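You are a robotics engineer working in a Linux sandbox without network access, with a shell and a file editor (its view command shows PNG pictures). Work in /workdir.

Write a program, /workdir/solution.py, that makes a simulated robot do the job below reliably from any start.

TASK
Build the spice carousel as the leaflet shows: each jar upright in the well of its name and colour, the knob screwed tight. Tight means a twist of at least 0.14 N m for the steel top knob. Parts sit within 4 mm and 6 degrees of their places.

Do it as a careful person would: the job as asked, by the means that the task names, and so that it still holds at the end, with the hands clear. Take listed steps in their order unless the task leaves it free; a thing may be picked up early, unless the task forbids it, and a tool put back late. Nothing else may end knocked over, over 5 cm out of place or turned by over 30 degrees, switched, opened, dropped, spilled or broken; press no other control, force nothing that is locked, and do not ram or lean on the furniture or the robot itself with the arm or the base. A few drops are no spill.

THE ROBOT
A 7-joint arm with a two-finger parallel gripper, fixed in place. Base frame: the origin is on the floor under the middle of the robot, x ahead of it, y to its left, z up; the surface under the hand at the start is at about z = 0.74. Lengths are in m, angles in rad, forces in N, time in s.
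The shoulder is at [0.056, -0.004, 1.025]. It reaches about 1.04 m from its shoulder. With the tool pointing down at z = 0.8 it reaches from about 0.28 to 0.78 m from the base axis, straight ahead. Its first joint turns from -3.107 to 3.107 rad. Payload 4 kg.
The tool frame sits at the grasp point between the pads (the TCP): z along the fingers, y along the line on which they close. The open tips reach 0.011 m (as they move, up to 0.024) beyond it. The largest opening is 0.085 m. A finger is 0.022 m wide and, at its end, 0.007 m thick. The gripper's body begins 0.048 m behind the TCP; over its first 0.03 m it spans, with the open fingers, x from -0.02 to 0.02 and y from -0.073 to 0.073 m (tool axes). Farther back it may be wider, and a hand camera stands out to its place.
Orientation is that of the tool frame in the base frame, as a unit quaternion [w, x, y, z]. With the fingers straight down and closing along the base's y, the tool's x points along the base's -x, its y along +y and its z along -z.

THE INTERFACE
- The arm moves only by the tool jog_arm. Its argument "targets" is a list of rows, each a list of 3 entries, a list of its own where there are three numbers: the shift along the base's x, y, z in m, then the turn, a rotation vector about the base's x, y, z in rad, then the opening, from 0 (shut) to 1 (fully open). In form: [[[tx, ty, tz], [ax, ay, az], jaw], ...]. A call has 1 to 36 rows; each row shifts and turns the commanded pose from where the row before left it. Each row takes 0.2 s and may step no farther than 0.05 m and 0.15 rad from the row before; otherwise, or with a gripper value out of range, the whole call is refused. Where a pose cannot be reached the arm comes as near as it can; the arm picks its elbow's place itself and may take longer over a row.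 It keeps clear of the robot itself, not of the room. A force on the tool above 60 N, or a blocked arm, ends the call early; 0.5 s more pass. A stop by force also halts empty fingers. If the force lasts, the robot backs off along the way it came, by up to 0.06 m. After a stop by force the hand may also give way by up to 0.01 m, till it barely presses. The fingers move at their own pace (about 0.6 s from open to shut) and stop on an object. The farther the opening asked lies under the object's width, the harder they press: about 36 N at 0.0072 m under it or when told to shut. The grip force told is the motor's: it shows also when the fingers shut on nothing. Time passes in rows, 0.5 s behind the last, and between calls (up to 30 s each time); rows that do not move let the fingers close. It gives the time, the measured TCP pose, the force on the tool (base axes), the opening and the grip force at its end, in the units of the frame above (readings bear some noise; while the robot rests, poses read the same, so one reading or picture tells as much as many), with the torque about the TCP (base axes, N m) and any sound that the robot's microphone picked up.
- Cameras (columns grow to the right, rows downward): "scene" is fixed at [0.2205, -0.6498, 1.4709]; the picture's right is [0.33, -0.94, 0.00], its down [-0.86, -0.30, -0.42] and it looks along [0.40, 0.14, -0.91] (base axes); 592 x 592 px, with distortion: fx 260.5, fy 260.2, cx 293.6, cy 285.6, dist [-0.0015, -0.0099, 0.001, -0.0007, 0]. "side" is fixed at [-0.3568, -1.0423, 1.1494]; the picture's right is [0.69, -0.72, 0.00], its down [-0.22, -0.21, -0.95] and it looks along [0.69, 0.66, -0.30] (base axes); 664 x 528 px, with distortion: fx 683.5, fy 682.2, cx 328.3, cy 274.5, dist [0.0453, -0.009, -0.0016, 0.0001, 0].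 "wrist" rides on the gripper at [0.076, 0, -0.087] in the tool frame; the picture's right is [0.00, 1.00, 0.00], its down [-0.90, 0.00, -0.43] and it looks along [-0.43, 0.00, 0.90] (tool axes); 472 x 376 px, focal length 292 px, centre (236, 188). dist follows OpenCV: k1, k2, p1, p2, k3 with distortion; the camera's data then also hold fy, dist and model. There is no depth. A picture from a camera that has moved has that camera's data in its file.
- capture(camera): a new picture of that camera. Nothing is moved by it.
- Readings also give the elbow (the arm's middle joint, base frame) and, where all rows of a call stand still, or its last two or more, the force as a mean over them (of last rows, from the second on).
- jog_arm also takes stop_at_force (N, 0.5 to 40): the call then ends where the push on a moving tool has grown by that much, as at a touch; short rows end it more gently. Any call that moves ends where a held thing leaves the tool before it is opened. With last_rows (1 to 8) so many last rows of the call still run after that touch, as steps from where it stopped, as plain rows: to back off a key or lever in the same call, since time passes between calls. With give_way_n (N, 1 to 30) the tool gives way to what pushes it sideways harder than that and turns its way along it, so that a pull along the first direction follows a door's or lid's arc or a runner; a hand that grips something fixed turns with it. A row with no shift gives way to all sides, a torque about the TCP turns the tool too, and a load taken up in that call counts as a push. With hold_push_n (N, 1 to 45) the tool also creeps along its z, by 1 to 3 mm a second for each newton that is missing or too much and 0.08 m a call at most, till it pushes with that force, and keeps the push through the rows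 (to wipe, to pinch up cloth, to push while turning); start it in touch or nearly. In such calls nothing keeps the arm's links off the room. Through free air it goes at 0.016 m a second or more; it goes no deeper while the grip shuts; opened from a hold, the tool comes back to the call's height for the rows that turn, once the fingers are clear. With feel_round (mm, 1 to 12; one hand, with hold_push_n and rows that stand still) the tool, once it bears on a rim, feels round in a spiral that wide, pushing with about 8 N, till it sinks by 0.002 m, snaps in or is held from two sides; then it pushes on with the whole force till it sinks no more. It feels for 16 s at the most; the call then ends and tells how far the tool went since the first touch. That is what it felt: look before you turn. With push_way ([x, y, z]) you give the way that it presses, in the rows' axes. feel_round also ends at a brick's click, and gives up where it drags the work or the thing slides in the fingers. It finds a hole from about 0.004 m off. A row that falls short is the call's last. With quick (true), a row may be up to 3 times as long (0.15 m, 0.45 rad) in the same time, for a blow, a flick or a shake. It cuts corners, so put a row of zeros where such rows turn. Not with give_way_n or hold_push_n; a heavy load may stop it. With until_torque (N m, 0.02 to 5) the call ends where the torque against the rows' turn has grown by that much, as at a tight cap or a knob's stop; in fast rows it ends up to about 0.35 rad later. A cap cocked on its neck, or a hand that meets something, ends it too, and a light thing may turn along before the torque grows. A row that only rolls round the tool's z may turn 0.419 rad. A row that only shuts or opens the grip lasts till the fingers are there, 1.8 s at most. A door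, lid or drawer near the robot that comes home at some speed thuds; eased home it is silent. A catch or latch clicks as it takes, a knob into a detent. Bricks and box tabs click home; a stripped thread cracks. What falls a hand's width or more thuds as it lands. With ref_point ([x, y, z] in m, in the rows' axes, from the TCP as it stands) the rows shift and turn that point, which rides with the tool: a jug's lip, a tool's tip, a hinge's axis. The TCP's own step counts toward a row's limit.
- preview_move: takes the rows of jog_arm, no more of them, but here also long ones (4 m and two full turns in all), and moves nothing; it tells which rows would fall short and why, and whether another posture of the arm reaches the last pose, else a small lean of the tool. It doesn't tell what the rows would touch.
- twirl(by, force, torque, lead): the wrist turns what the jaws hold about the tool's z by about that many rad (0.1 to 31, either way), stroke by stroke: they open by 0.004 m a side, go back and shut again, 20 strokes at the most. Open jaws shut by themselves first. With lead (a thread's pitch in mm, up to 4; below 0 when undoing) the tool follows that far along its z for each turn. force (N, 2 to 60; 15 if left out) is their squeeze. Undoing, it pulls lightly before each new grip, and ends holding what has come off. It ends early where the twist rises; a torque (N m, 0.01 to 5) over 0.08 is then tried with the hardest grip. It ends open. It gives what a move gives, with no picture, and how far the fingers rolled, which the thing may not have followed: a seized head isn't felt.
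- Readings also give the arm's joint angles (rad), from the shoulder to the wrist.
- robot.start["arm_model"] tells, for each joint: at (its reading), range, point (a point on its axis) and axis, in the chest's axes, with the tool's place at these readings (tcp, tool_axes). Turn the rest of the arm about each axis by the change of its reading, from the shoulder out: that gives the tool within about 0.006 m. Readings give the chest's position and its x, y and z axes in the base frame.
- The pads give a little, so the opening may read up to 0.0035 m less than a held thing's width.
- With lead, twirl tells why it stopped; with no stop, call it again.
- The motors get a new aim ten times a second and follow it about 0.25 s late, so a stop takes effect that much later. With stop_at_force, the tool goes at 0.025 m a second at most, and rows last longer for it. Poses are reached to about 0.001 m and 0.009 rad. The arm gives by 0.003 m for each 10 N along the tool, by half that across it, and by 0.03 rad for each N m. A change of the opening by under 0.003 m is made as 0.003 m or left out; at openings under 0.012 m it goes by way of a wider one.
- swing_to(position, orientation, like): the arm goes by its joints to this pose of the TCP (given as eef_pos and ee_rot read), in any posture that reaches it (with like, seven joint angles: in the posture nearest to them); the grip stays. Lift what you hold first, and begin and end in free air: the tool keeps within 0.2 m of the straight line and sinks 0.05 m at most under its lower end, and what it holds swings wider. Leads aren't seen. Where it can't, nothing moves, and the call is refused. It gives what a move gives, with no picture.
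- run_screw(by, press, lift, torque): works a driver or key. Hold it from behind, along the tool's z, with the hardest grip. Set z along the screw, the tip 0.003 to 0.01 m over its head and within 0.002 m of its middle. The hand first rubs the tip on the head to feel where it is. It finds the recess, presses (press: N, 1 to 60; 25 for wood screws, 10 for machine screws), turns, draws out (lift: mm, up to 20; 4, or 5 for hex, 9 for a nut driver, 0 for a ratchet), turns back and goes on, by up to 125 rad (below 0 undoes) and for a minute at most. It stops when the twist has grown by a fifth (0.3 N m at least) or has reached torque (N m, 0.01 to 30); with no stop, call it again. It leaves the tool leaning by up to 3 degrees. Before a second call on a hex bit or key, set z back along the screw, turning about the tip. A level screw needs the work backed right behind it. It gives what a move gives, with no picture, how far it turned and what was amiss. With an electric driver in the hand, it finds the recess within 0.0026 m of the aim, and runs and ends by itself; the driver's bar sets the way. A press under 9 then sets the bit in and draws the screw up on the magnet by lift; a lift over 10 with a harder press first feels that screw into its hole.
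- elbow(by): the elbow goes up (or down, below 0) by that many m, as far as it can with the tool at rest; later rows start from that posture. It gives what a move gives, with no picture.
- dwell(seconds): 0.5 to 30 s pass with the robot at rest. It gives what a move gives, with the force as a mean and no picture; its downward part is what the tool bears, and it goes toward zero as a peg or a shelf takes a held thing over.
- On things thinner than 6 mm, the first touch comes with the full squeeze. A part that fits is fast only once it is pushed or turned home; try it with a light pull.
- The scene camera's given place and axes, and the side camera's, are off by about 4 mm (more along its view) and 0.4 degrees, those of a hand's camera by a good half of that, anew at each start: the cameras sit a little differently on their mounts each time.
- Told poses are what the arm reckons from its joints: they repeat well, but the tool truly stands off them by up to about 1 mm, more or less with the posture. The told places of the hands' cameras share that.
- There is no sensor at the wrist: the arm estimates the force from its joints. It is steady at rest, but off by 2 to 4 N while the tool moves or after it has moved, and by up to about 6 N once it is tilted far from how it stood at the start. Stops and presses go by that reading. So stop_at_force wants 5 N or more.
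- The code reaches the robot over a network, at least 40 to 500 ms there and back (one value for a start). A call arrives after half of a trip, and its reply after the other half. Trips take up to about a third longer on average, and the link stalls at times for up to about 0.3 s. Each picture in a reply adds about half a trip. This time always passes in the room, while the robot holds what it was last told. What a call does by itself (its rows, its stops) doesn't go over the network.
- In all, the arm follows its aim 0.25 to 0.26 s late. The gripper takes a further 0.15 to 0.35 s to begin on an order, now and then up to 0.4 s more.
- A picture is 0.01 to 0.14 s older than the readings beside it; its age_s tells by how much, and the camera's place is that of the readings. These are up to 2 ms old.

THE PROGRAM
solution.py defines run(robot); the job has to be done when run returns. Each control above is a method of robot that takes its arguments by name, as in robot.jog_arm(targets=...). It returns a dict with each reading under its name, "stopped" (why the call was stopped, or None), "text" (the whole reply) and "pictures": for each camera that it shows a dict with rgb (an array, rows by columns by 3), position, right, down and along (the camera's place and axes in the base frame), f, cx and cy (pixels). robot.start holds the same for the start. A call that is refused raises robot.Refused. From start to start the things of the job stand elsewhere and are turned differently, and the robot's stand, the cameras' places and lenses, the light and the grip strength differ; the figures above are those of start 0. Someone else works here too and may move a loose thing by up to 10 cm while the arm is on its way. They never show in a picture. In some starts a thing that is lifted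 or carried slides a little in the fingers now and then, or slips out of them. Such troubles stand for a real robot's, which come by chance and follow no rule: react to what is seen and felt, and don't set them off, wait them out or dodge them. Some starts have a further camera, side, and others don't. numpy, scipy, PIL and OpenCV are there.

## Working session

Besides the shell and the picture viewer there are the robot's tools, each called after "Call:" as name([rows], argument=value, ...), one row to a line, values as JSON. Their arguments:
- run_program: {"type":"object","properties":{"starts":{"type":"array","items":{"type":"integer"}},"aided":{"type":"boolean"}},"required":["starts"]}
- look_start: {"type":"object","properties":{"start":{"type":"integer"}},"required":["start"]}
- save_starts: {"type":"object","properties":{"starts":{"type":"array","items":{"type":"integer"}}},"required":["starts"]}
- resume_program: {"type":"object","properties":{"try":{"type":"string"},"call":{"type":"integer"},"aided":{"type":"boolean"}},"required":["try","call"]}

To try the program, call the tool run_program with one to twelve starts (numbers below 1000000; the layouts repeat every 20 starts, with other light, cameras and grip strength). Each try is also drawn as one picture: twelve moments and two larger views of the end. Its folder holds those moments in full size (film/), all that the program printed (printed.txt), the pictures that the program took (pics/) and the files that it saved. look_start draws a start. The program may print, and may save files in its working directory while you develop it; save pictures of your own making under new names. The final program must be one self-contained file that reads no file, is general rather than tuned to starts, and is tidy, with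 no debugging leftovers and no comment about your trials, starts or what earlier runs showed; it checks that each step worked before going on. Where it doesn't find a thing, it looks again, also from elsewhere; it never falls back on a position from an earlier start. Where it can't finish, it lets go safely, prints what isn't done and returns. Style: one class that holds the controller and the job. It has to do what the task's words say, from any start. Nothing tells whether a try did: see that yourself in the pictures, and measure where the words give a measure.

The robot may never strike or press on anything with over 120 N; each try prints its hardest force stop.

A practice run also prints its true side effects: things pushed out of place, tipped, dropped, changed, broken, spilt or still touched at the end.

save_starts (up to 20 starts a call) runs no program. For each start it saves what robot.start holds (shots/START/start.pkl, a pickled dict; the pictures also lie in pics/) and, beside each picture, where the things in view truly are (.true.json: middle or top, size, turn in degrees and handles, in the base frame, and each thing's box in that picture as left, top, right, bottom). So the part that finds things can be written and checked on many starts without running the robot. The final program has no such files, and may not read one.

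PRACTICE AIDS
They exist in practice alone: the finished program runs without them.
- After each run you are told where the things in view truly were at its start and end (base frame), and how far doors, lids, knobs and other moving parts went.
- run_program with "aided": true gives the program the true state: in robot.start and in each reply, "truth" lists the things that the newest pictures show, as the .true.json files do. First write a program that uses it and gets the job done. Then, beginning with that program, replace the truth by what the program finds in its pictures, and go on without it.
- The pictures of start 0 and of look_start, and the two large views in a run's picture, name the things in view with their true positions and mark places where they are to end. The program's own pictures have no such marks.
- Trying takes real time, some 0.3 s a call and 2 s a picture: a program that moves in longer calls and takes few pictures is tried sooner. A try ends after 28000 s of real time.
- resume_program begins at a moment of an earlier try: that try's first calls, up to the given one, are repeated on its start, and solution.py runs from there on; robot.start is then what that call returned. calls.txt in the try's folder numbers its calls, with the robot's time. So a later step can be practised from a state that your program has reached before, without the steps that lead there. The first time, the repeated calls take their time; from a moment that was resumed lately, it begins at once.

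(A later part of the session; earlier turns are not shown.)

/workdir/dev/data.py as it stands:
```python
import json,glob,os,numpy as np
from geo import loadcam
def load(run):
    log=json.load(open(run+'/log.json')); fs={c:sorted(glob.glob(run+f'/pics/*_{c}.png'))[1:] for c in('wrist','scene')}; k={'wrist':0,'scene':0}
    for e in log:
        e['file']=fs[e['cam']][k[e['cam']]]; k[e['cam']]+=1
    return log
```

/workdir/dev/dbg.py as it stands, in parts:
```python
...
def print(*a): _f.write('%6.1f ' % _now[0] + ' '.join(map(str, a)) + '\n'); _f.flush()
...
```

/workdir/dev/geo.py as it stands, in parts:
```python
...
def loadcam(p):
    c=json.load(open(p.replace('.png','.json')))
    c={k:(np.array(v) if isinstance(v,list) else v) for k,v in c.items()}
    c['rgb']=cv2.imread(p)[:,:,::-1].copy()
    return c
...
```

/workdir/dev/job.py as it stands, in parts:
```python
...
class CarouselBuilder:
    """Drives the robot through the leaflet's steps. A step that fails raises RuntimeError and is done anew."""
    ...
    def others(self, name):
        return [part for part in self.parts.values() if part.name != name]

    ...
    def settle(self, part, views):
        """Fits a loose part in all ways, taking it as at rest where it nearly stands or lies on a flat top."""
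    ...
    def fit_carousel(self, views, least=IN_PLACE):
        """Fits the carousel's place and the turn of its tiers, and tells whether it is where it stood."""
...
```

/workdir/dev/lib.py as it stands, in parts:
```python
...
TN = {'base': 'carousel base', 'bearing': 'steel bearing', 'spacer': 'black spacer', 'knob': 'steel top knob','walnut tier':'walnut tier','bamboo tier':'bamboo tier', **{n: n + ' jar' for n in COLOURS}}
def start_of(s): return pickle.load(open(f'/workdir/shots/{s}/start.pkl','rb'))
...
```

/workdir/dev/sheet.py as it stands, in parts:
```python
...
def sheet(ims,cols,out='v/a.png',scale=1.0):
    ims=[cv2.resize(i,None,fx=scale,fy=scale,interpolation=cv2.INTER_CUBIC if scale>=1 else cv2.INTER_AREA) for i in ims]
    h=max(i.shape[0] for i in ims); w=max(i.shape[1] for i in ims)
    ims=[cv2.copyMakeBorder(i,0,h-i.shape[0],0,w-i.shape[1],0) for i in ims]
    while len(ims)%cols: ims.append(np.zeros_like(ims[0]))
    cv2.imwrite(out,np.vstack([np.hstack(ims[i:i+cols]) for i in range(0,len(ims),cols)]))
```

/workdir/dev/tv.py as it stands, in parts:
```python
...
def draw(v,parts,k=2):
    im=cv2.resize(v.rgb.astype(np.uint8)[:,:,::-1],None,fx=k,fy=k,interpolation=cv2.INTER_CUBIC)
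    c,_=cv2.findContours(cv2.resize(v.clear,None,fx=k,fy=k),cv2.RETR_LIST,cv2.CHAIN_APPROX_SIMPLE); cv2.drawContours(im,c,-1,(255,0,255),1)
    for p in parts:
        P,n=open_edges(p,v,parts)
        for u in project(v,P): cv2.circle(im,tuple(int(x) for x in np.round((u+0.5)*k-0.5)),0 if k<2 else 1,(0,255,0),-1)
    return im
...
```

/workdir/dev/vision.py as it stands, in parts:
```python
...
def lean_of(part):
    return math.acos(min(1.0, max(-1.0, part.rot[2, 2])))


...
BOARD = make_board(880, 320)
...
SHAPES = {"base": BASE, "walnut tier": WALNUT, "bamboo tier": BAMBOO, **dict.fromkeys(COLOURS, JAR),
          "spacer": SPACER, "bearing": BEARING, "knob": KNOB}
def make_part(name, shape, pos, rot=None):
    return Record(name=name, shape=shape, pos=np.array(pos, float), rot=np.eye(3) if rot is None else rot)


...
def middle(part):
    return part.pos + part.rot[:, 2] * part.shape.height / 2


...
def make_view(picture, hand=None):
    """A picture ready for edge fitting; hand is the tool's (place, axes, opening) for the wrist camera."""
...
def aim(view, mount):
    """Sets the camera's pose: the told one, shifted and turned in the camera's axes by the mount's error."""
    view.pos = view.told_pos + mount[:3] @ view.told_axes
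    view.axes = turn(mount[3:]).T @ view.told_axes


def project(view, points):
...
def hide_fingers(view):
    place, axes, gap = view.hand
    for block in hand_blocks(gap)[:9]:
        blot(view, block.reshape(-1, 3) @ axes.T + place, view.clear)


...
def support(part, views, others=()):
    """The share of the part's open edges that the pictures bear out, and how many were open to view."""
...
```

```bash
cd /workdir; ls runs/007_start3/pics | head -8; ls runs/007_start3/pics | wc -l; sed -n '/^def q2R/,/^def calibrated/p' dev/tv.py; cat dev/sheet.py; grep -n "def loadcam" -A14 dev/geo.py; cat runs/007_start3/printed.txt | tail -5; head -5 runs/007_start3/calls.txt
```

```text
000_scene.json
000_scene.png
000_side.json
000_side.png
000_wrist.json
000_wrist.png
001_scene.json
001_scene.png
276
def q2R(q): return Rotation.from_quat([q[1],q[2],q[3],q[0]]).as_matrix()
def view_of(e,mount):
    v=make_view(loadcam(e['file']),(np.array(e['p']),q2R(e['q']),e['gap']) if e['cam']=='wrist' else None); aim(v,mount)
    if v.hand: hide_fingers(v)
    return v
SH={'carousel base':BASE,'steel bearing':BEARING,'walnut tier':WALNUT,'bamboo tier':BAMBOO,'black spacer':SPACER,'steel top knob':KNOB}
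def parts_of(T):
    out=[]
    for n,t in T.items():
        if 'board' in n: continue
        s=SH.get(n,JAR); out.append(make_part(n,s,[*t['centre'][:2],t['foot_top_z'][0]],turn(UP*np.radians(t['yaw']-90))))
    return out
def draw(v,parts,k=2):
    im=cv2.resize(v.rgb.astype(np.uint8)[:,:,::-1],None,fx=k,fy=k,interpolation=cv2.INTER_CUBIC)
    c,_=cv2.findContours(cv2.resize(v.clear,None,fx=k,fy=k),cv2.RETR_LIST,cv2.CHAIN_APPROX_SIMPLE); cv2.drawContours(im,c,-1,(255,0,255),1)
    for p in parts:
        P,n=open_edges(p,v,parts)
        for u in project(v,P): cv2.circle(im,tuple(int(x) for x in np.round((u+0.5)*k-0.5)),0 if k<2 else 1,(0,255,0),-1)
    return im
def calibrated(s):
import cv2,numpy as np
def sheet(ims,cols,out='v/a.png',scale=1.0):
    ims=[cv2.resize(i,None,fx=scale,fy=scale,interpolation=cv2.INTER_CUBIC if scale>=1 else cv2.INTER_AREA) for i in ims]
    h=max(i.shape[0] for i in ims); w=max(i.shape[1] for i in ims)
    ims=[cv2.copyMakeBorder(i,0,h-i.shape[0],0,w-i.shape[1],0) for i in ims]
    while len(ims)%cols: ims.append(np.zeros_like(ims[0]))
    cv2.imwrite(out,np.vstack([np.hstack(ims[i:i+cols]) for i in range(0,len(ims),cols)]))
2:def loadcam(p):
3-    c=json.load(open(p.replace('.png','.json')))
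4-    c={k:(np.array(v) if isinstance(v,list) else v) for k,v in c.items()}
5-    c['rgb']=cv2.imread(p)[:,:,::-1].copy()
6-    return c
7-def K(c): return np.array([[c['f'],0,c['cx']],[0,c.get('fy',c['f']),c['cy']],[0,0,1.]])
8-def ray(c,uv):
9-    p=cv2.undistortPoints(np.array(uv,float).reshape(-1,1,2),K(c),np.array(c.get('dist',np.zeros(5)),float)).reshape(-1,2)
10-    d=p[:,:1]*c['right']+p[:,1:]*c['down']+c['along']
11-    return d
12-def onz(c,uv,z):
13-    d=ray(c,uv); return c['position']+d*((z-c['position'][2])/d[:,2:])
14-def proj(c,P):
15-    P=np.array(P,float).reshape(-1,3)-c['position']
16-    Q=P@np.array([c['right'],c['down'],c['along']]).T
1 0.1 s capture
2 10.6 s swing_to
3 13.4 s jog_arm
4 13.6 s capture
5 15.7 s jog_arm
```

```bash
cd /workdir; ls runs/007_start3/pics | grep png | sed -n '1,8p;$p'; cat >> dev/lib.py <<'EOF'
import glob, os
class Run:
    """a logged run: entries, their views and the job's state at each"""
    def __init__(s, d):
        s.d = d if os.path.isdir(d) else '/workdir/runs/' + d
        s.log = pickle.load(open(s.d + '/log.pkl', 'rb'))
        files = sorted(f for f in glob.glob(s.d + '/pics/*.png') if not os.path.basename(f).startswith('000'))
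        files = files[len(files) - len(s.log):]
        for e, f in zip(s.log, files): e['file'] = f; assert e['cam'] in f, (f, e['cam'])
    def show(s, a=0, b=None):
        for i, e in list(enumerate(s.log))[a:b]: print(i, round(e['time']), e['cam'], '/'.join(e['where'][:-1]), e['held'] or '', len(e['built']))
    def at(s, t): return min(range(len(s.log)), key=lambda i: abs(s.log[i]['time'] - t))
    def view(s, i, mount=None):
        e = s.log[i]; v = make_view(loadcam(e['file']), e['hand'] if e['cam'] == 'wrist' else None)
        aim(v, (e['mount'] if mount is None else mount) * (e['cam'] == 'wrist'))
        if v.hand: hide_fingers(v)
        return v
    def job(s, i):
        e = s.log[i]; j = CarouselBuilder(Record(start=start_of(0), Refused=KeyboardInterrupt))
        j.pos, j.rot, j.gap = e['hand']; j.joints = e['joints']; j.mount = e['mount'].copy(); j.built = list(e['built'])
        if e['board']: j.board = make_part('board', BOARD, *e['board'])
        for n, (p, r, w) in e['parts'].items():
            j.parts[n] = make_part(n, SHAPES[n], p, r.copy())
            if w: j.parts[n].wells = w
        if e['held']:
            p = j.parts[e['held']]; j.held = Record(part=p, offset=(p.pos - j.pos) @ j.rot, axes=j.rot.T @ p.rot, origin=(j.pos, j.rot))
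        return j
    def err(s, i, p):
        t = s.log[i]['truth'].get(TN[p.name]); return t and ((middle(p) - t['centre']) * 1000).round(1)
def crop(v, im, c, r=70, k=2):
    u = (project(v, c) * k).astype(int); x, y = np.clip(u[0], r * k, im.shape[1] - r * k), np.clip(u[1], r * k, im.shape[0] - r * k)
    return im[y - r * k:y + r * k, x - r * k:x + r * k]
EOF
cat > dev/a1.py <<'EOF'
from lib import *
R=Run('007_start3')
ims=[]
for t in (580,591.1,601.4):
    i=R.at(t); j=R.job(i); v=R.view(i); print(i,R.log[i]['time'],R.log[i]['truth']['thyme jar'])
    ims.append(draw(v,[],2)); ims.append(draw(v,list(j.parts.values()),2))
sheet(ims,2,scale=0.8)
EOF
cd /workdir && PYTHONPATH=dev python3 dev/a1.py
```

```text
000_scene.png
000_side.png
000_wrist.png
001_scene.png
005_wrist.png
008_wrist.png
010_wrist.png
012_wrist.png
471_wrist.pngTraceback (most recent call last):
  File "/workdir/dev/a1.py", line 1, in <module>
    from lib import *
  File "/workdir/dev/lib.py", line 2, in <module>
    exec(compile(''.join(open(f'/workdir/dev/{n}.py').read() for n in ('vision','find','plan','job')),'/workdir/solution.py','exec'))
    ~~~~^^^^^^^^^^^^^^^^^^^^^^^^^^^^^^^^^^^^^^^^^^^^^^^^^^^^^^^^^^^^^^^^^^^^^^^^^^^^^^^^^^^^^^^^^^^^^^^^^^^^^^^^^^^^^^^^^^^^^^^^^^^^^
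  File "/workdir/solution.py", line 10, in <module>
    import cv2
ModuleNotFoundError: No module named 'cv2'
```

View /workdir/v/a.png

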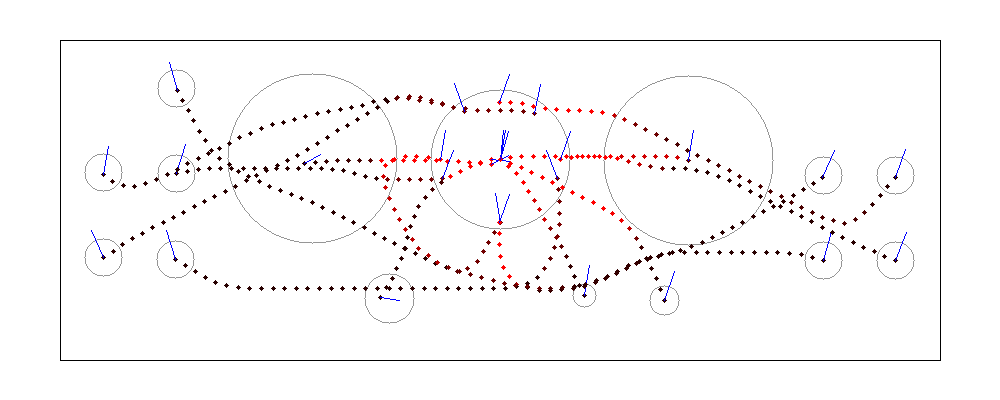

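```bash
cd /workdir && python3 dev/a1.py
```

```text
86 580.0 {'name': 'thyme jar', 'centre': [0.208, -0.682, 0.801], 'size': [0.04, 0.04, 0.058], 'yaw': -148.0, 'tilt': 0, 'foot_top_z': [0.772, 0.83]}
87 591.1 {'name': 'thyme jar', 'centre': [0.396, -0.42, 0.921], 'size': [0.04, 0.04, 0.058], 'yaw': -148.0, 'tilt': 1, 'foot_top_z': [0.892, 0.95]}
88 601.4 {'name': 'thyme jar', 'centre': [0.399, -0.428, 0.889], 'size': [0.04, 0.04, 0.058], 'yaw': -161.0, 'tilt': 70, 'foot_top_z': [0.856, 0.922]}
```

View /workdir/v/a.png

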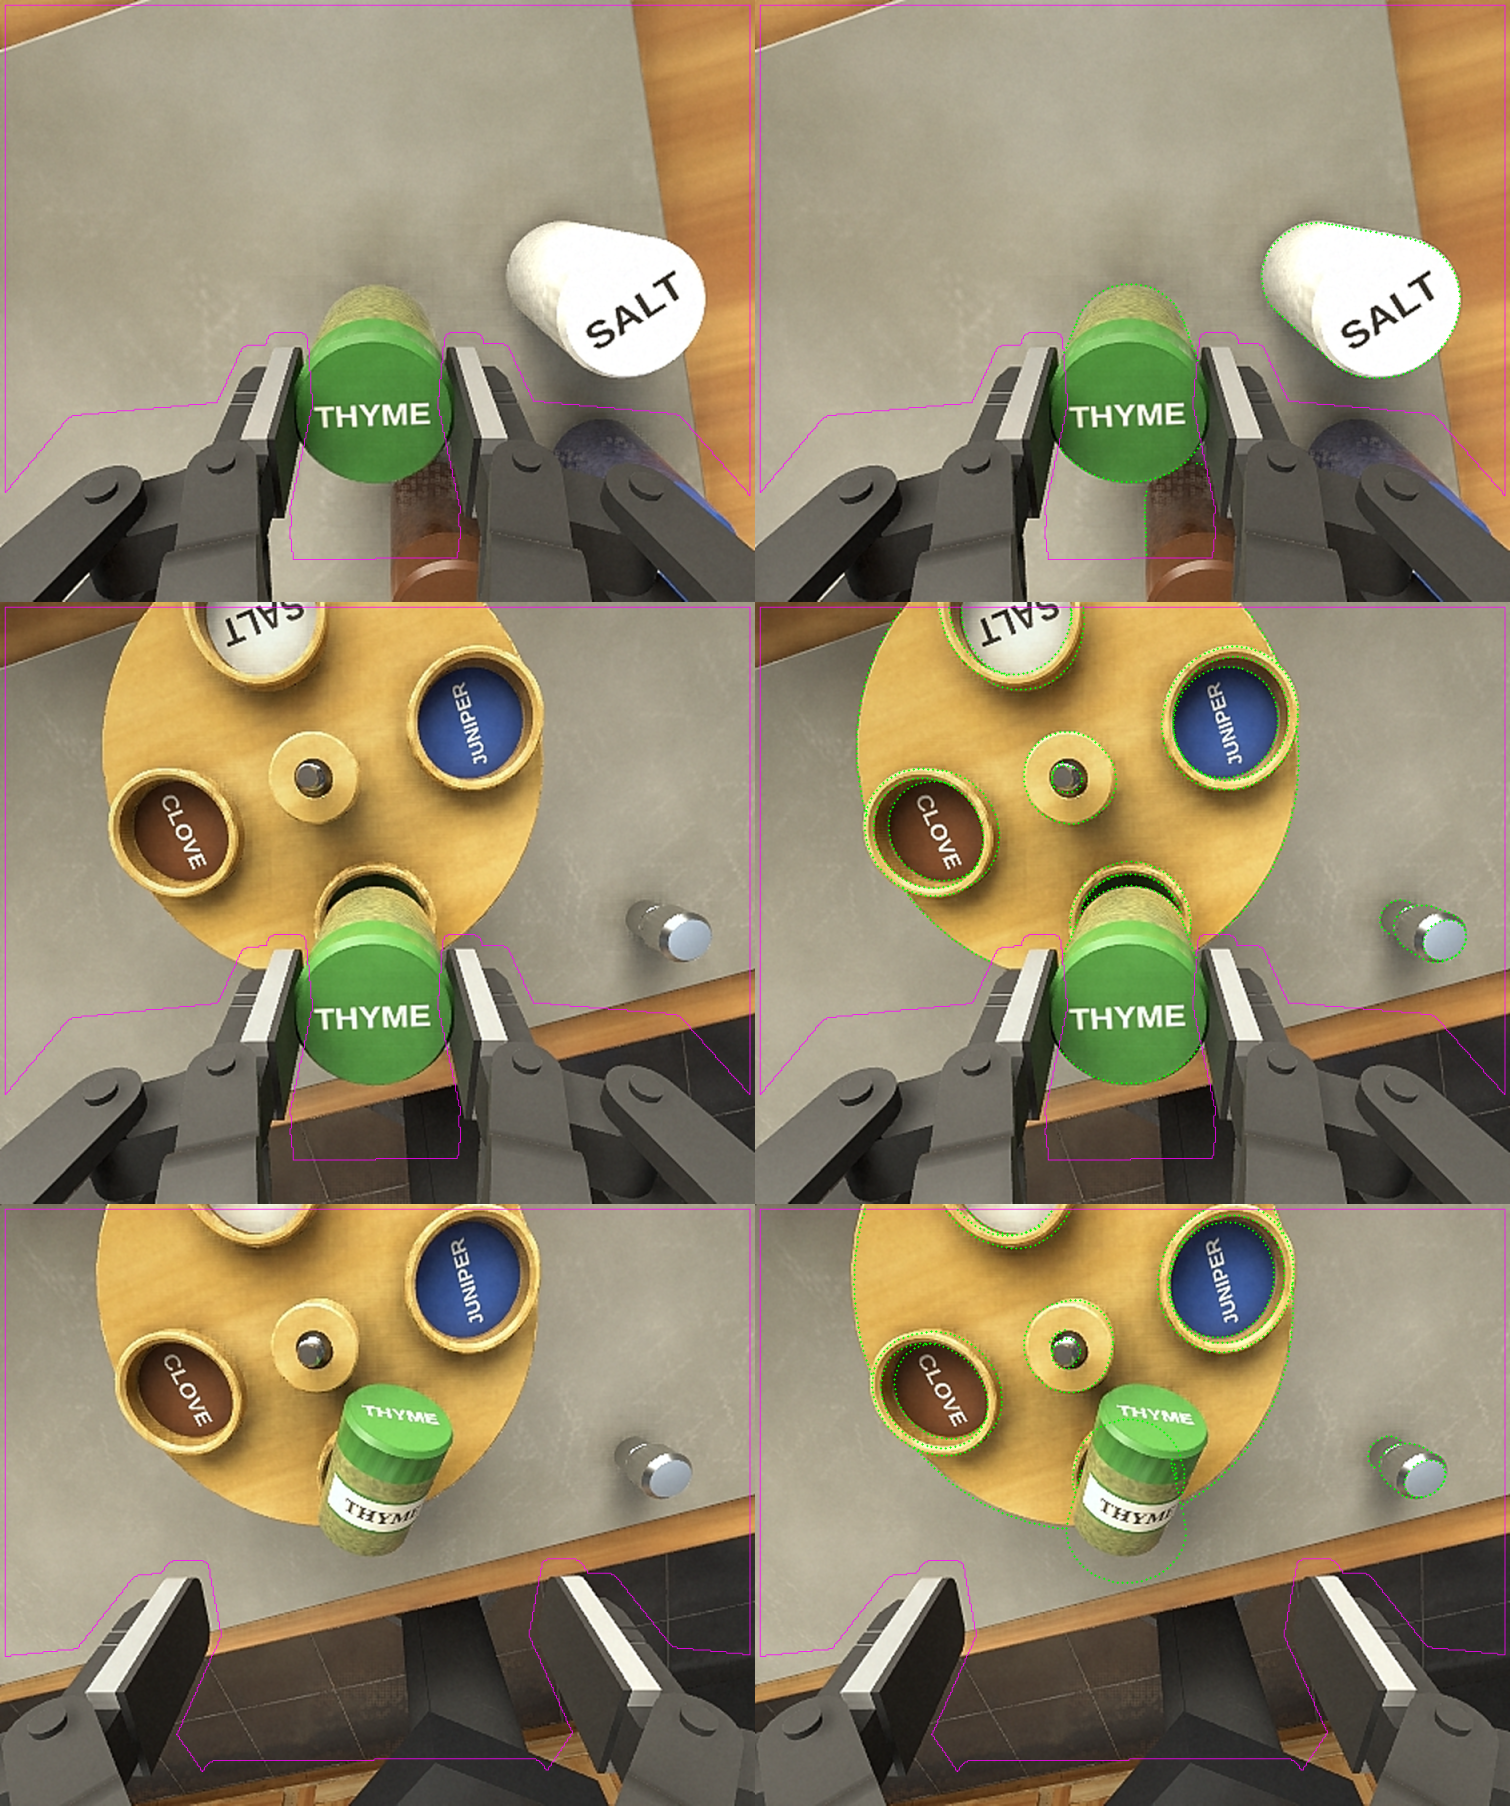

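```bash
cat > /workdir/dev/a2.py <<'EOF'
from lib import *
R=Run('007_start16')
a=R.at(822); R.show(a-1,a+13)
i0=[i for i in range(a-1,a+13) if 'tour' in R.log[i]['where']][0]
j=R.job(i0); vs=[R.view(i) for i in range(i0,i0+6)]
print(j.fit_carousel(vs))
p=j.parts['salt']; print(R.err(i0,p), [support(p,[v],j.others('salt')) for v in vs])
ims=[draw(v,list(j.parts.values()),1) for v in vs]
print(j.settle(p,vs), R.err(i0,p), np.degrees(lean_of(p)),[support(p,[v],j.others('salt')) for v in vs])
ims2=[draw(v,[p],1) for v in vs]
j2=R.job(R.at(900)); vs2=[R.view(i) for i in range(i0,i0+11)]
print([support(j2.parts['salt'],[v],j2.others('salt')) for v in vs2])
sheet(ims[1:5]+ims2[1:5]+[draw(v,[j2.parts['salt']],1) for v in vs2[3:7]],4)
EOF
cd /workdir && python3 dev/a2.py
```

```text
89 814 wrist build/_install/install  14
90 824 wrist f/survey/tour  15
91 826 wrist f/survey/tour  15
92 829 wrist f/survey/tour  15
93 831 wrist f/survey/tour  15
94 833 wrist f/survey/tour  15
95 835 wrist f/survey/tour  15
96 845 wrist f/survey/tour  14
97 848 wrist f/survey/tour  14
98 852 wrist f/survey/tour  14
99 855 wrist f/survey/tour  14
100 868 wrist f/survey/tour  14
101 906 wrist f/survey/tour  14
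102 908 wrist f/survey/tour  14
True
[ 0.4 -0.5  1.2] [(0.0, 0), (0.0, 0), (np.float64(0.8566178088010049), 3), (np.float64(0.4499092188101064), 4), (0.0, 0), (0.0, 0)]
0.12418728765728586 [0.2 0.7 1.2] 0.12002719957434142 [(0.0, 0), (0.0, 0), (np.float64(0.990011479849259), 3), (np.float64(0.4993642666859144), 4), (0.0, 0), (0.0, 0)]
[(0.0, 0), (0.0, 0), (0.0, 0), (np.float64(0.7348481817634829), 19), (np.float64(0.6678368829541763), 26), (np.float64(0.5271017017912016), 25), (0.0, 0), (0.0, 0), (0.0, 0), (0.0, 0), (0.0, 0)]
```

View /workdir/v/a.png

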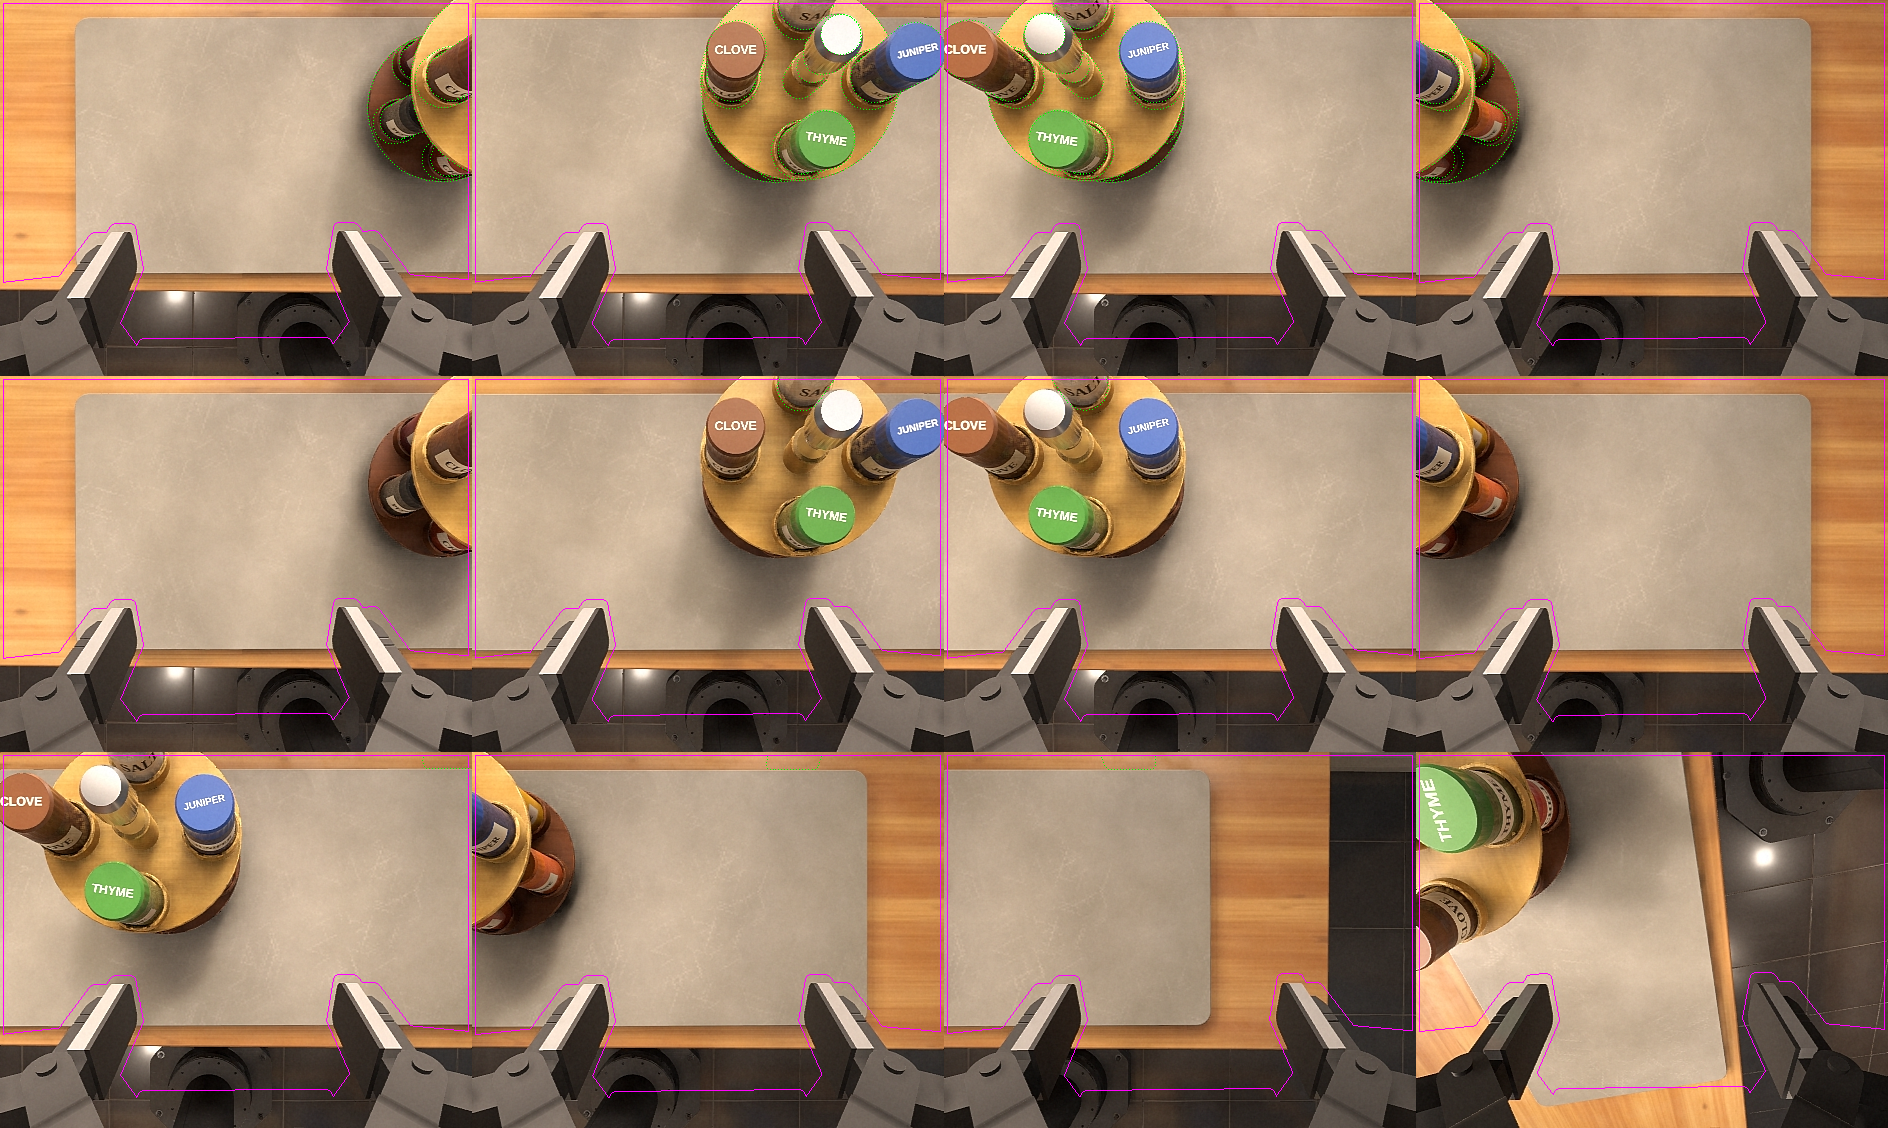

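```bash
cd /workdir; ls runs; for d in runs/007_* runs/005_*; do echo $d $(stat -c %y $d/solution.py | cut -c12-19) first $(ls -tr $d/pics | head -1 | xargs -I{} stat -c %y $d/pics/{} | cut -c12-19) last $(stat -c %y $d/calls.txt | cut -c12-19) $(tail -1 $d/calls.txt); done; ls runs/005_start1; grep -il "moved\|slip\|left the tool" runs/005_*/*.txt
```

```text
002_start0
003_start0
004_start0
005_start1
005_start13
005_start16
005_start2
005_start3
005_start7
006_start0
007_start16
007_start3
runs/007_start16 12:53:55 first 00:00:00 last 00:00:00 425 1006.9 s jog_arm
runs/007_start3 12:53:56 first 00:00:00 last 00:00:00 427 842.9 s jog_arm
runs/005_start1 11:50:26 first 00:00:00 last 00:00:00 178 336.2 s jog_arm
runs/005_start13 11:50:27 first 00:00:00 last 00:00:00 107 164.1 s capture
runs/005_start16 11:51:02 first 00:00:00 last 00:00:00 178 346.6 s jog_arm
runs/005_start2 11:51:02 first 00:00:00 last 00:00:00 300 684.6 s jog_arm
runs/005_start3 11:50:26 first 00:00:00 last 00:00:00 99 145.5 s capture
runs/005_start7 11:50:26 first 00:00:00 last 00:00:00 300 736.8 s jog_arm
calls.txt
film
film.png
log.json
out.txt
pics
printed.txt
solution.py
runs/005_start1/out.txt
runs/005_start1/printed.txt
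runs/005_start13/out.txt
runs/005_start16/printed.txt
runs/005_start3/out.txt
```

```bash
cd /workdir; head -150 runs/007_start16/out.txt | cut -c1-200 | grep -v "refit \|fit_carousel" | head -90
```

```text
  12.3     swing_to [0.4485, -0.16, 1.0444] F [0.0, -1.3, 0.1] gap 0.0853   
  21.2   search 1 missing ['chili', 'cayenne', 'turmeric', 'sumac', 'pepper', 'thyme', 'juniper', 'salt', 'clove', 'spacer', 'bearing', 'knob'] (4.8s)
  37.5     swing_to [0.3244, -0.3259, 1.0453] F [0.8, -1.2, 0.1] gap 0.0853   
  47.3     swing_to [0.4133, -0.2272, 1.045] F [0.1, -1.3, -0.5] gap 0.0853   
  58.4     swing_to [0.2245, -0.3866, 1.0449] F [0.5, -1.6, 1.2] gap 0.0853   
  62.4   calibrate [ 0.1  0.3 -2.5 -0.1  4.4  4.6] level 0.7531 (0.7s)
  62.4   search 1 missing [] (12.0s)
  62.4   calibrate [ 0.1  0.3 -2.5  0.   4.4  4.8] level 0.7531 (2.2s)
  62.4   confirm missing [] built 1 base0.88/1664 bamb0.79/4046 waln0.78/4681 chil0.94/152 suma0.92/92 juni0.90/91 caye0.89/145 spac0.89/357 pepp0.88/148 clov0.87/142 turm0.86/98 thym0.85/139 knob0.78
  62.4   survey ok (24.8s)
  62.4 INSTALL bearing
  62.4   plan bearing (3.84, 0.87, 0.0) (0.2s)
  91.4 Setback: the bearing isn't where it was
 100.9     swing_to [0.4311, -0.1971, 1.0451] F [-0.3, -1.4, 0.6] gap 0.0853   
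 115.0   confirm missing ['bearing'] built 1 base0.88/609 bamb0.80/2052 waln0.77/2393 chil0.91/153 suma0.91/92 juni0.88/91 caye0.89/131 spac0.90/124 pepp0.87/138 clov0.88/131 turm0.86/97 thym0.83/137 
 115.0   survey ok (4.2s)
 115.0 INSTALL bearing
 115.0   plan bearing (3.84, 0.87, 0.0) (0.3s)
 134.2   pick gap 0.0516 q [ 0.42  1.51  1.38  1.64 -0.64  1.18 -1.5 ] nominal [-0.25  1.01  0.    1.61  0.72  1.22 -2.7 ] (0.1s)
 135.4   refit_held 0.74/131 off [-11.8   0.   21.9] err[0.2 0.5 1.1] tilt 0/0 (0.1s)
 142.0   carry q [-0.02  1.31  1.51  1.01 -0.47  1.5  -1.4 ] nominal [-0.47  0.97  0.    0.98  0.78  1.61 -2.11] (0.1s)
 142.0   refit_held 0.59/130 off [-11.8   0.   21.9] err[0.6 0.2 0.7] tilt 0/0 (0.1s)
 155.3     jog_arm [0.4489, -0.4422, 0.7902] F [-1.3, -1.2, 1.9] gap 0.0516 stopped in row 18: the force on the tool changed by as much   
 155.3   lower short -0.1 (0.0s)
 159.9 INSTALL walnut tier
 159.9   plan walnut tier (0.52, 0.87, 0.0) (0.4s)
 165.5     swing_to [0.3551, -0.2987, 1.0452] F [0.4, -1.8, -0.7] gap 0.0853   
 180.0   pick gap 0.0297 q [-1.38  1.12 -0.7   1.67 -0.64  0.41  2.03] nominal [-0.96  0.97  0.    1.68 -1.38  0.86  2.49] (0.2s)
 181.2   refit_held 0.75/737 off [-19.   -0.   29.4] err[ 0.4 -0.1  0.8] tilt 0/0 yaw -134.0 (0.3s)
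 188.3   carry q [-1.59  0.85 -0.56  1.34 -0.52  1.09  1.83] nominal [-1.3   0.77  0.    1.36 -0.91  1.29  2.07] (0.3s)
 188.3   refit_held 0.70/744 off [-19.   -0.   29.4] err[ 0.2 -0.8  0.4] tilt 0/0 yaw -135.0 (0.3s)
 201.2     jog_arm [0.432, -0.4517, 0.809] F [1.2, -2.5, 1.5] gap 0.0297 stopped in row 15: the force on the tool changed by as much   
 201.2   lower short -0.6 (0.0s)
 206.3 INSTALL pepper
 206.3   plan pepper (5.24, 0, 0.0) (0.7s)
 220.9   pick gap 0.04 q [-0.03  1.05  0.72  1.07 -0.65  1.23 -0.36] nominal [-0.33  0.98  0.    1.05  0.    1.11 -0.72] (0.1s)
 222.1   refit_held 0.64/85 off [-1.   0.  60.1] err[-0.2  0.6  1. ] tilt 0/0 (0.0s)
 228.7   carry q [-0.39  0.86  0.76  1.31 -0.59  1.2  -0.  ] nominal [-0.77  0.77  0.    1.29 -0.    1.08 -0.42] (0.1s)
 228.7   refit_held 0.79/87 off [-1.   0.  60.1] err[-0.2 -0.2  0.7] tilt 1/1 (0.0s)
 233.9     jog_arm [0.4686, -0.3949, 0.84] F [0.1, -2.2, 2.5] gap 0.04 stopped in row 17: the force on the tool changed by as much   
 233.9   lower short 0.2 (0.0s)
 238.2 INSTALL chili
 238.2   plan chili (5.76, 0.2, 0.17) (0.5s)
 241.8     swing_to [0.3629, -0.2909, 1.0452] F [1.7, -2.1, 0.3] gap 0.0853   
 254.6   pick gap 0.0397 q [-0.39  1.02 -0.05  0.96  0.09  0.96 -0.19] nominal [-0.37  1.02  0.    0.97  0.04  0.96 -0.17] (0.1s)
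 255.8   refit_held 0.39/78 off [-10.2  -0.   59.3] err[-0.7  0.3  1.7] tilt 0/0 (0.0s)
 265.4   carry q [-1.07  0.6  -0.22  1.68  0.07  0.69  0.35] nominal [-0.92  0.58  0.    1.69 -0.13  0.69  0.51] (0.1s)
 265.4   refit_held 0.42/78 off [-10.2  -0.   59.3] err[0.  0.3 1.3] tilt 0/0 (0.0s)
 271.2     jog_arm [0.3978, -0.4047, 0.84] F [0.3, -2.1, 1.8] gap 0.0397 stopped in row 20: the force on the tool changed by as much   
 271.2   lower short -0.3 (0.0s)
 275.7 INSTALL cayenne
 275.7   plan cayenne (5.93, 0, 0.17) (0.7s)
 289.3   pick gap 0.0397 q [-0.38  0.83 -0.2   1.41  0.19  0.92 -0.22] nominal [-0.27  0.81  0.    1.41  0.    0.91 -0.08] (0.1s)
 290.5   refit_held 0.83/86 off [-0.3 -0.  60.6] err[ 0.6 -0.2  1.1] tilt 0/0 (0.0s)
 301.2   carry q [-1.1   0.81 -0.26  1.25  0.21  1.11  0.5 ] nominal [-0.97  0.79  0.    1.26  0.    1.1   0.64] (0.1s)
 301.2   refit_held 0.53/85 off [-0.3 -0.  60.6] err[ 0.6 -0.2  1.1] tilt 0/0 (0.0s)
 306.9     jog_arm [0.3882, -0.4755, 0.8405] F [1.5, -2.4, 2.6] gap 0.0397 stopped in row 19: the force on the tool changed by as much   
 306.9   lower short 0.0 (0.0s)
 311.7 INSTALL turmeric
 311.7   plan turmeric (5.76, 0, 0.17) (0.6s)
 326.5   pick gap 0.0397 q [-0.29  1.08 -0.17  0.82  0.16  1.25 -0.36] nominal [-0.23  1.07  0.    0.83  0.    1.24 -0.29] (0.1s)
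 327.7   refit_held 0.95/85 off [-0.4 -0.  60.8] err[ 1.  -0.4  1.2] tilt 0/0 (0.0s)
 337.9   carry q [-1.    0.96 -0.22  0.91  0.19  1.29  0.32] nominal [-0.92  0.95  0.    0.92 -0.    1.28  0.42] (0.1s)
 337.9   refit_held 0.82/85 off [-0.4 -0.  60.8] err[ 1.4 -0.9  1.7] tilt 1/0 (0.0s)
 344.0     jog_arm [0.4528, -0.5071, 0.8409] F [-0.2, -0.8, 1.0] gap 0.0397 stopped in row 19: the force on the tool changed by as much   
 344.0   lower short 0.0 (0.0s)
 348.7 INSTALL sumac
 348.7   plan sumac (5.76, 0, 0.17) (0.7s)
 363.3   pick gap 0.04 q [-0.27  0.91 -0.21  1.22  0.18  1.03 -0.48] nominal [-0.16  0.9   0.    1.22 -0.01  1.03 -0.35] (0.1s)
 364.5   refit_held 0.60/87 off [ 0.6  0.  59.9] err[ 0.6 -0.2  1.7] tilt 0/0 (0.0s)
 374.0   carry q [-0.9   0.96 -0.24  0.93  0.21  1.29  0.19] nominal [-0.8   0.94  0.    0.93  0.    1.28  0.3 ] (0.1s)
 374.0   refit_held 0.65/86 off [ 0.6  0.  59.9] err[1.3 0.1 1.1] tilt 1/0 (0.0s)
 379.8     jog_arm [0.5011, -0.4581, 0.84] F [1.5, -0.9, 2.4] gap 0.04 stopped in row 20: the force on the tool changed by as much   
 379.8   lower short -0.1 (0.0s)
 384.6 INSTALL spacer
 384.6   plan spacer (5.24, 0, 0.0) (0.7s)
 398.2   pick gap 0.024 q [-1.14  0.67 -0.1   1.73  0.09  0.74 -0.06] nominal [-1.07  0.67  0.    1.73  0.    0.74  0.02] (0.1s)
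 399.4   refit_held 0.88/79 off [-0.2 -0.  60.5] err[ 0.2 -0.5  1.2] tilt 0/0 (0.0s)
 406.6   carry q [-0.92  0.73 -0.12  0.99  0.08  1.43 -0.23] nominal [-0.87  0.72  0.    0.99  0.    1.43 -0.18] (0.1s)
 406.6   refit_held 0.72/78 off [-0.2 -0.  60.5] err[ 0.2 -1.   0.6] tilt 0/0 (0.0s)
 418.3     jog_arm [0.4423, -0.4492, 0.8684] F [0.8, -1.5, 2.4] gap 0.024 stopped in row 10: the force on the tool changed by as much   
 418.3   lower short -0.2 (0.0s)
 423.0 INSTALL bamboo tier
 423.0   plan bamboo tier (6.11, 0, 0.0) (0.4s)
 437.2   pick gap 0.0297 q [-1.21  1.01 -0.1   1.05  0.1   1.08  0.16] nominal [-1.16  1.01  0.    1.06  0.    1.08  0.22] (0.2s)
 438.4   refit_held 0.63/1067 off [ 0.3  0.  38.3] err[ 1.1 -0.5  0.7] tilt 0/0 yaw -134.0 (0.3s)
 445.3   carry q [-0.93  0.74 -0.12  1.04  0.08  1.37 -0.13] nominal [-0.87  0.73  0.    1.05 -0.    1.37 -0.07] (0.4s)
 445.3   refit_held 0.71/1064 off [ 0.3  0.  38.3] err[-0.1 -0.4  1.3] tilt 0/0 yaw -134.0 (0.3s)
 454.2     jog_arm [0.4422, -0.4484, 0.8981] F [0.6, -0.7, 2.9] gap 0.0297 stopped in row 34: the force on the tool changed by as much   
 454.2   lower short -0.3 (0.0s)
```

```bash
cd /workdir; for s in 1 13 16 3; do echo == $s; grep -i -B3 -A3 "moved\|slip\|left the tool" runs/005_start$s/out.txt | cut -c1-200 | head -24; tail -4 runs/005_start$s/printed.txt | cut -c1-200; done; python3 - <<'EOF'
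import json
L=json.load(open('/workdir/runs/005_start1/log.json')); print(type(L),len(L)); print(str(L[0])[:600])
EOF
```

```text
== 1
SHORT [ 0.50977598 -0.46054247  0.981     ] [ 0.5869 -0.2729  0.9806]
SHORT [ 0.50977598 -0.46054247  0.856     ] [ 0.582  -0.28    0.9745]
  down to 0.7950: 0.9135 236.5 [0.582, -0.28, 0.9745] F [-2.1, 1.5, 0.3] gap 0.0399 39.9  {'out of reach, approached as far as the arm can': 'row 2 (row 2: joint 6, 7 at its end (1 is at the shoulder)
STOP stopped in row 36: the held thing left the tool; the commanded pose is now the measured one
  down to 0.7740: 0.8425 263.4 [0.5285, -0.3428, 0.9034] F [-0.2, 0.0, 2.0] gap 0.028 0.0 stopped in row 36: the held thing left the tool; the commanded pose is now the measured one {'heard': 'thud', 
open 265.1 [0.5285, -0.3428, 0.9034] F [-0.2, 0.0, 2.0] gap 0.0522 0.1  {'mean force': [-0.22, 0.0, 2.01]}
SHORT [ 0.5285 -0.3428  0.96  ] [ 0.5276 -0.3434  0.9031]
  ==> sumac jar [0.582, -0.332, 0.772] [0.744, 0.8] 90 -75.0 base [0.451, -0.451, 0.829]
           ~~~~~~~~~~~~^^
Refused: row 1 steps farther than a row can; nothing moved
== 13
grip 157.9 [0.5957, -0.1446, 0.8126] F [-1.9, -1.0, 1.1] gap 0.0399 42.7  {'mean force': [-1.91, -0.92, 0.88]}
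lifted 161.2 [0.5957, -0.1446, 0.9796] F [0.4, -1.2, -0.2] gap 0.0399 43.4  
   truth [0.595, -0.145, 0.948] 0 exp [ 0.5961 -0.1448  0.9195]
STOP stopped in row 8: the held thing left the tool; the commanded pose is now the measured one
SHORT [ 0.39641031 -0.4797957   0.9801    ] [ 0.4924 -0.3175  0.9791]
carried 163.7 [0.4924, -0.3175, 0.9791] F [-0.8, 0.6, -0.4] gap 0.0281 0.0 stopped in row 8: the held thing left the tool; the commanded pose is now the measured one {'heard': 'thud', 'stopped in row 
   truth [0.514, -0.282, 0.781] 0 exp [ 0.4924 -0.3181  0.919 ]
LOST cayenne jar
{'name': 'cayenne jar', 'centre': [0.514, -0.282, 0.781], 'size': [0.04, 0.04, 0.058], 'yaw': -157.0, 'tilt': 0, 'foot_top_z': [0.752, 0.81]}
== 16
           ~~~~~~~~~~~~^^
Refused: row 1 steps farther than a row can; nothing moved
== 3
grip 51.5 [0.4085, -0.2805, 0.776] F [-0.2, -1.9, 0.2] gap 0.0522 37.5  {'mean force': [-0.25, -1.93, 0.57]}
lifted 54.9 [0.409, -0.2809, 0.9494] F [-0.3, -3.5, 0.0] gap 0.0522 37.3  
   truth [0.417, -0.282, 0.93] 0 exp [ 0.4175 -0.2824  0.9255]
STOP stopped in row 6: the held thing left the tool; the commanded pose is now the measured one
carried 56.9 [0.4352, -0.4511, 0.9484] F [-0.1, -0.1, -0.8] gap 0.0392 0.1 stopped in row 6: the held thing left the tool; the commanded pose is now the measured one {'heard': 'thud', 'stopped in row 
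   truth [0.437, -0.422, 0.77] 0 exp [ 0.4411 -0.4573  0.9245]
LOST steel bearing
{'name': 'steel bearing', 'centre': [0.437, -0.422, 0.77], 'size': [0.052, 0.052, 0.009], 'yaw': -173.0, 'tilt': 0, 'foot_top_z': [0.766, 0.775]}
--
grip 139.1 [0.593, -0.1554, 0.8125] F [0.8, -1.3, 1.4] gap 0.04 37.9  {'mean force': [0.9, -1.74, 0.99]}
lifted 142.3 [0.5927, -0.1551, 0.9806] F [1.1, -2.3, -1.1] gap 0.04 37.8  
   truth [0.593, -0.155, 0.949] 0 exp [ 0.5928 -0.1544  0.9204]
STOP stopped in row 10: the held thing left the tool; the commanded pose is now the measured one
SHORT [ 0.38904252 -0.48694961  0.9802    ] [ 0.4605 -0.3699  0.9812]
carried 145.1 [0.4605, -0.3699, 0.9812] F [-0.8, -0.7, 0.0] gap 0.0281 0.0 stopped in row 10: the held thing left the tool; the commanded pose is now the measured one {'heard': 'thud', 'stopped in row
   truth [0.482, -0.335, 0.781] 0 exp [ 0.461  -0.3695  0.921 ]
LOST cayenne jar
{'name': 'cayenne jar', 'centre': [0.482, -0.335, 0.781], 'size': [0.04, 0.04, 0.058], 'yaw': -175.0, 'tilt': 0, 'foot_top_z': [0.752, 0.81]}
<class 'list'> 45
{'cam': 'wrist', 'tag': 'survey', 'cur': '', 'p': [0.5785, -0.1531, 0.9995], 'q': [0.084, 0.902, -0.373, 0.201], 'gap': 0.0851, 'truth': {'carousel base': {'name': 'carousel base', 'centre': [0.451, -0.451, 0.829], 'size': [0.14, 0.14, 0.153], 'yaw': -135.0, 'tilt': 0, 'foot_top_z': [0.752, 0.905]}, 'steel bearing': {'name': 'steel bearing', 'centre': [0.431, -0.274, 0.756], 'size': [0.052, 0.052, 0.009], 'yaw': -135.0, 'tilt': 0, 'foot_top_z': [0.752, 0.761]}, 'chili jar': {'name': 'chili jar', 'centre': [0.73, -0.272, 0.781], 'size': [0.04, 0.04, 0.058], 'yaw': -149.0, 'tilt': 0, 'foot_top_z
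```

```bash
cd /workdir; grep -n "TRUTH\|Setback\|INSTALL\|thud\|refit_held\|lower" runs/007_start3/out.txt | cut -c1-170 | head -60; grep -n "TRUTH" runs/007_start16/out.txt; python3 - <<'EOF'
import json,glob
for s in (1,2,3,7,13,16):
    L=json.load(open(f'/workdir/runs/005_start{s}/log.json')); last={}
    for e in L:
        for n,t in e['truth'].items():
            if n in last and n!=e['cur'] and max(abs(a-b) for a,b in zip(t['centre'],last[n][0]))>0.004: print(s,e['tag'],'cur',e['cur'],'|',n,last[n],'->',t['centre'],t['yaw'])
            last[n]=(t['centre'],t['yaw'],e['tag'],e['cur'])
EOF
```

```text
12:  66.6 INSTALL bearing
17: 104.5   refit_held 0.72/134 off [-11.5  -0.   21.9] err[0.8 0.7 1.7] tilt 0/1 (0.1s)
19: 109.6 Setback: the bearing slipped out of the fingers
24: 132.9 INSTALL bearing
30: 152.6   refit_held 0.73/130 off [-10.1  -0.   21. ] err[0.2 1.8 3.2] tilt 21/18 (0.0s)
33: 158.3   lower short 7.8 (0.0s)
37: 180.8 INSTALL bearing
42: 198.7   refit_held 0.56/137 off [-11.7   0.   22.2] err[0.6 0.1 2.5] tilt 0/2 (0.1s)
44: 204.9   refit_held 0.62/133 off [-11.7   0.   22.2] err[0.3 0.  1.7] tilt 1/0 (0.1s)
47: 218.2   lower short 0.6 (0.0s)
50: 222.8 INSTALL walnut tier
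56: 244.6   refit_held 0.74/802 off [-18.8  -0.   28.9] err[-0.9 -0.3  1.8] tilt 0/0 yaw -134.0 (0.3s)
58: 252.1   refit_held 0.65/801 off [-18.8  -0.   28.9] err[-0.5 -0.5  1.2] tilt 0/0 yaw -134.0 (0.3s)
60: 265.0   lower short -0.4 (0.0s)
63: 270.1 INSTALL pepper
68: 288.2   refit_held 0.71/89 off [-0.4  0.  59.9] err[-0.1 -0.1  1.3] tilt 0/0 (0.0s)
70: 294.8   refit_held 0.38/90 off [-0.4  0.  59.9] err[-0.2  0.8  1.5] tilt 0/1 (0.0s)
73: 299.8   lower short 3.5 (0.0s)
76: 304.2 INSTALL chili
81: 319.3   refit_held 0.77/81 off [-10.5   0.   59.6] err[ 0.  -0.4  1.6] tilt 0/0 (0.0s)
83: 329.0   refit_held 0.72/82 off [-10.5   0.   59.6] err[-0.2 -0.1  1.4] tilt 1/0 (0.0s)
86: 335.1   lower short -1.3 (0.0s)
89: 339.9 INSTALL cayenne
94: 355.5   refit_held 0.63/89 off [-0.1 -0.  60.5] err[-0.3  0.2  1.1] tilt 0/1 (0.0s)
96: 366.8   refit_held 0.46/89 off [-0.1 -0.  60.5] err[-0.8  0.4  0.7] tilt 1/0 (0.0s)
99: 372.8   lower short -1.3 (0.0s)
102: 377.2 INSTALL turmeric
107: 393.3   refit_held 0.54/89 off [ 0.  -0.  59.7] err[ 0.  -0.8  1.1] tilt 0/0 (0.0s)
109: 397.6 Setback: the turmeric slipped out of the fingers
113: 414.8 INSTALL turmeric
118: 436.0   refit_held 0.81/90 off [-0.2 -0.  60.7] err[ 0.4 -0.3  1.5] tilt 0/1 (0.1s)
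120: 443.0   refit_held 0.63/91 off [-0.2 -0.  60.7] err[0.5 0.3 1. ] tilt 0/0 (0.0s)
122: 448.8   lower short -1.3 (0.0s)
125: 453.6 INSTALL sumac
130: 470.0   refit_held 0.72/90 off [-1.  0. 60.] err[0.1 0.6 1.7] tilt 0/0 (0.1s)
132: 479.5   refit_held 0.93/89 off [-0.  0. 58.] err[ 1.5 -0.2  3.1] tilt 0/1 (0.0s)
135: 484.9   lower short 2.3 (0.0s)
138: 489.9 INSTALL spacer
143: 504.6   refit_held 0.84/84 off [ 0.2 -0.  59.5] err[0.2 0.2 1.2] tilt 0/0 (0.1s)
145: 512.0   refit_held 0.66/83 off [ 0.2 -0.  59.5] err[ 0.6 -0.2  0.9] tilt 0/0 (0.1s)
148: 523.6   lower short -0.5 (0.0s)
151: 528.5 INSTALL bamboo tier
156: 543.5   refit_held 0.60/1120 off [-0.5 -0.  38.5] err[-0.4  0.8  0.4] tilt 0/0 yaw -133.0 (0.3s)
158: 550.6   refit_held 0.50/1115 off [-0.5 -0.  38.5] err[-0.7 -0.4  0.6] tilt 0/0 yaw -133.0 (0.4s)
160: 559.9   lower short -0.8 (0.0s)
163: 564.8 INSTALL thyme
168: 580.0   refit_held 0.79/83 off [-9.8  0.  59.5] err[0.4 0.2 2.1] tilt 0/0 (0.1s)
170: 591.1   refit_held 0.81/91 off [-3.9 -0.  61.5] err[ 1.1 -0.4  0.3] tilt 1/11 (0.0s)
173: 596.7   lower short 3.1 (0.0s)
176: 601.4 Setback: the thyme isn't seen in its place
185: 659.4 INSTALL clove
190: 706.5   refit_held 0.80/87 off [-0.3 -0.  59.6] err[-0.4 -0.   1.3] tilt 0/0 (0.0s)
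192: 720.8   refit_held 0.77/89 off [-0.3 -0.  59.6] err[-0.  -0.2  2.1] tilt 1/1 (0.1s)
194: 726.4   lower short -1.5 (0.0s)
197: 732.0 INSTALL thyme
210: 732.0 Setback: the hand can't get at the thyme
214: 750.4 INSTALL thyme
227: 750.4 Setback: the hand can't get at the thyme
231: 772.5 INSTALL thyme
244: 772.5 Setback: the hand can't get at the thyme
16 pre cur steel bearing | carousel base ([0.441, -0.447, 0.829], -134.0, 'calib', '') -> [0.413, -0.397, 0.829] -135.0
```

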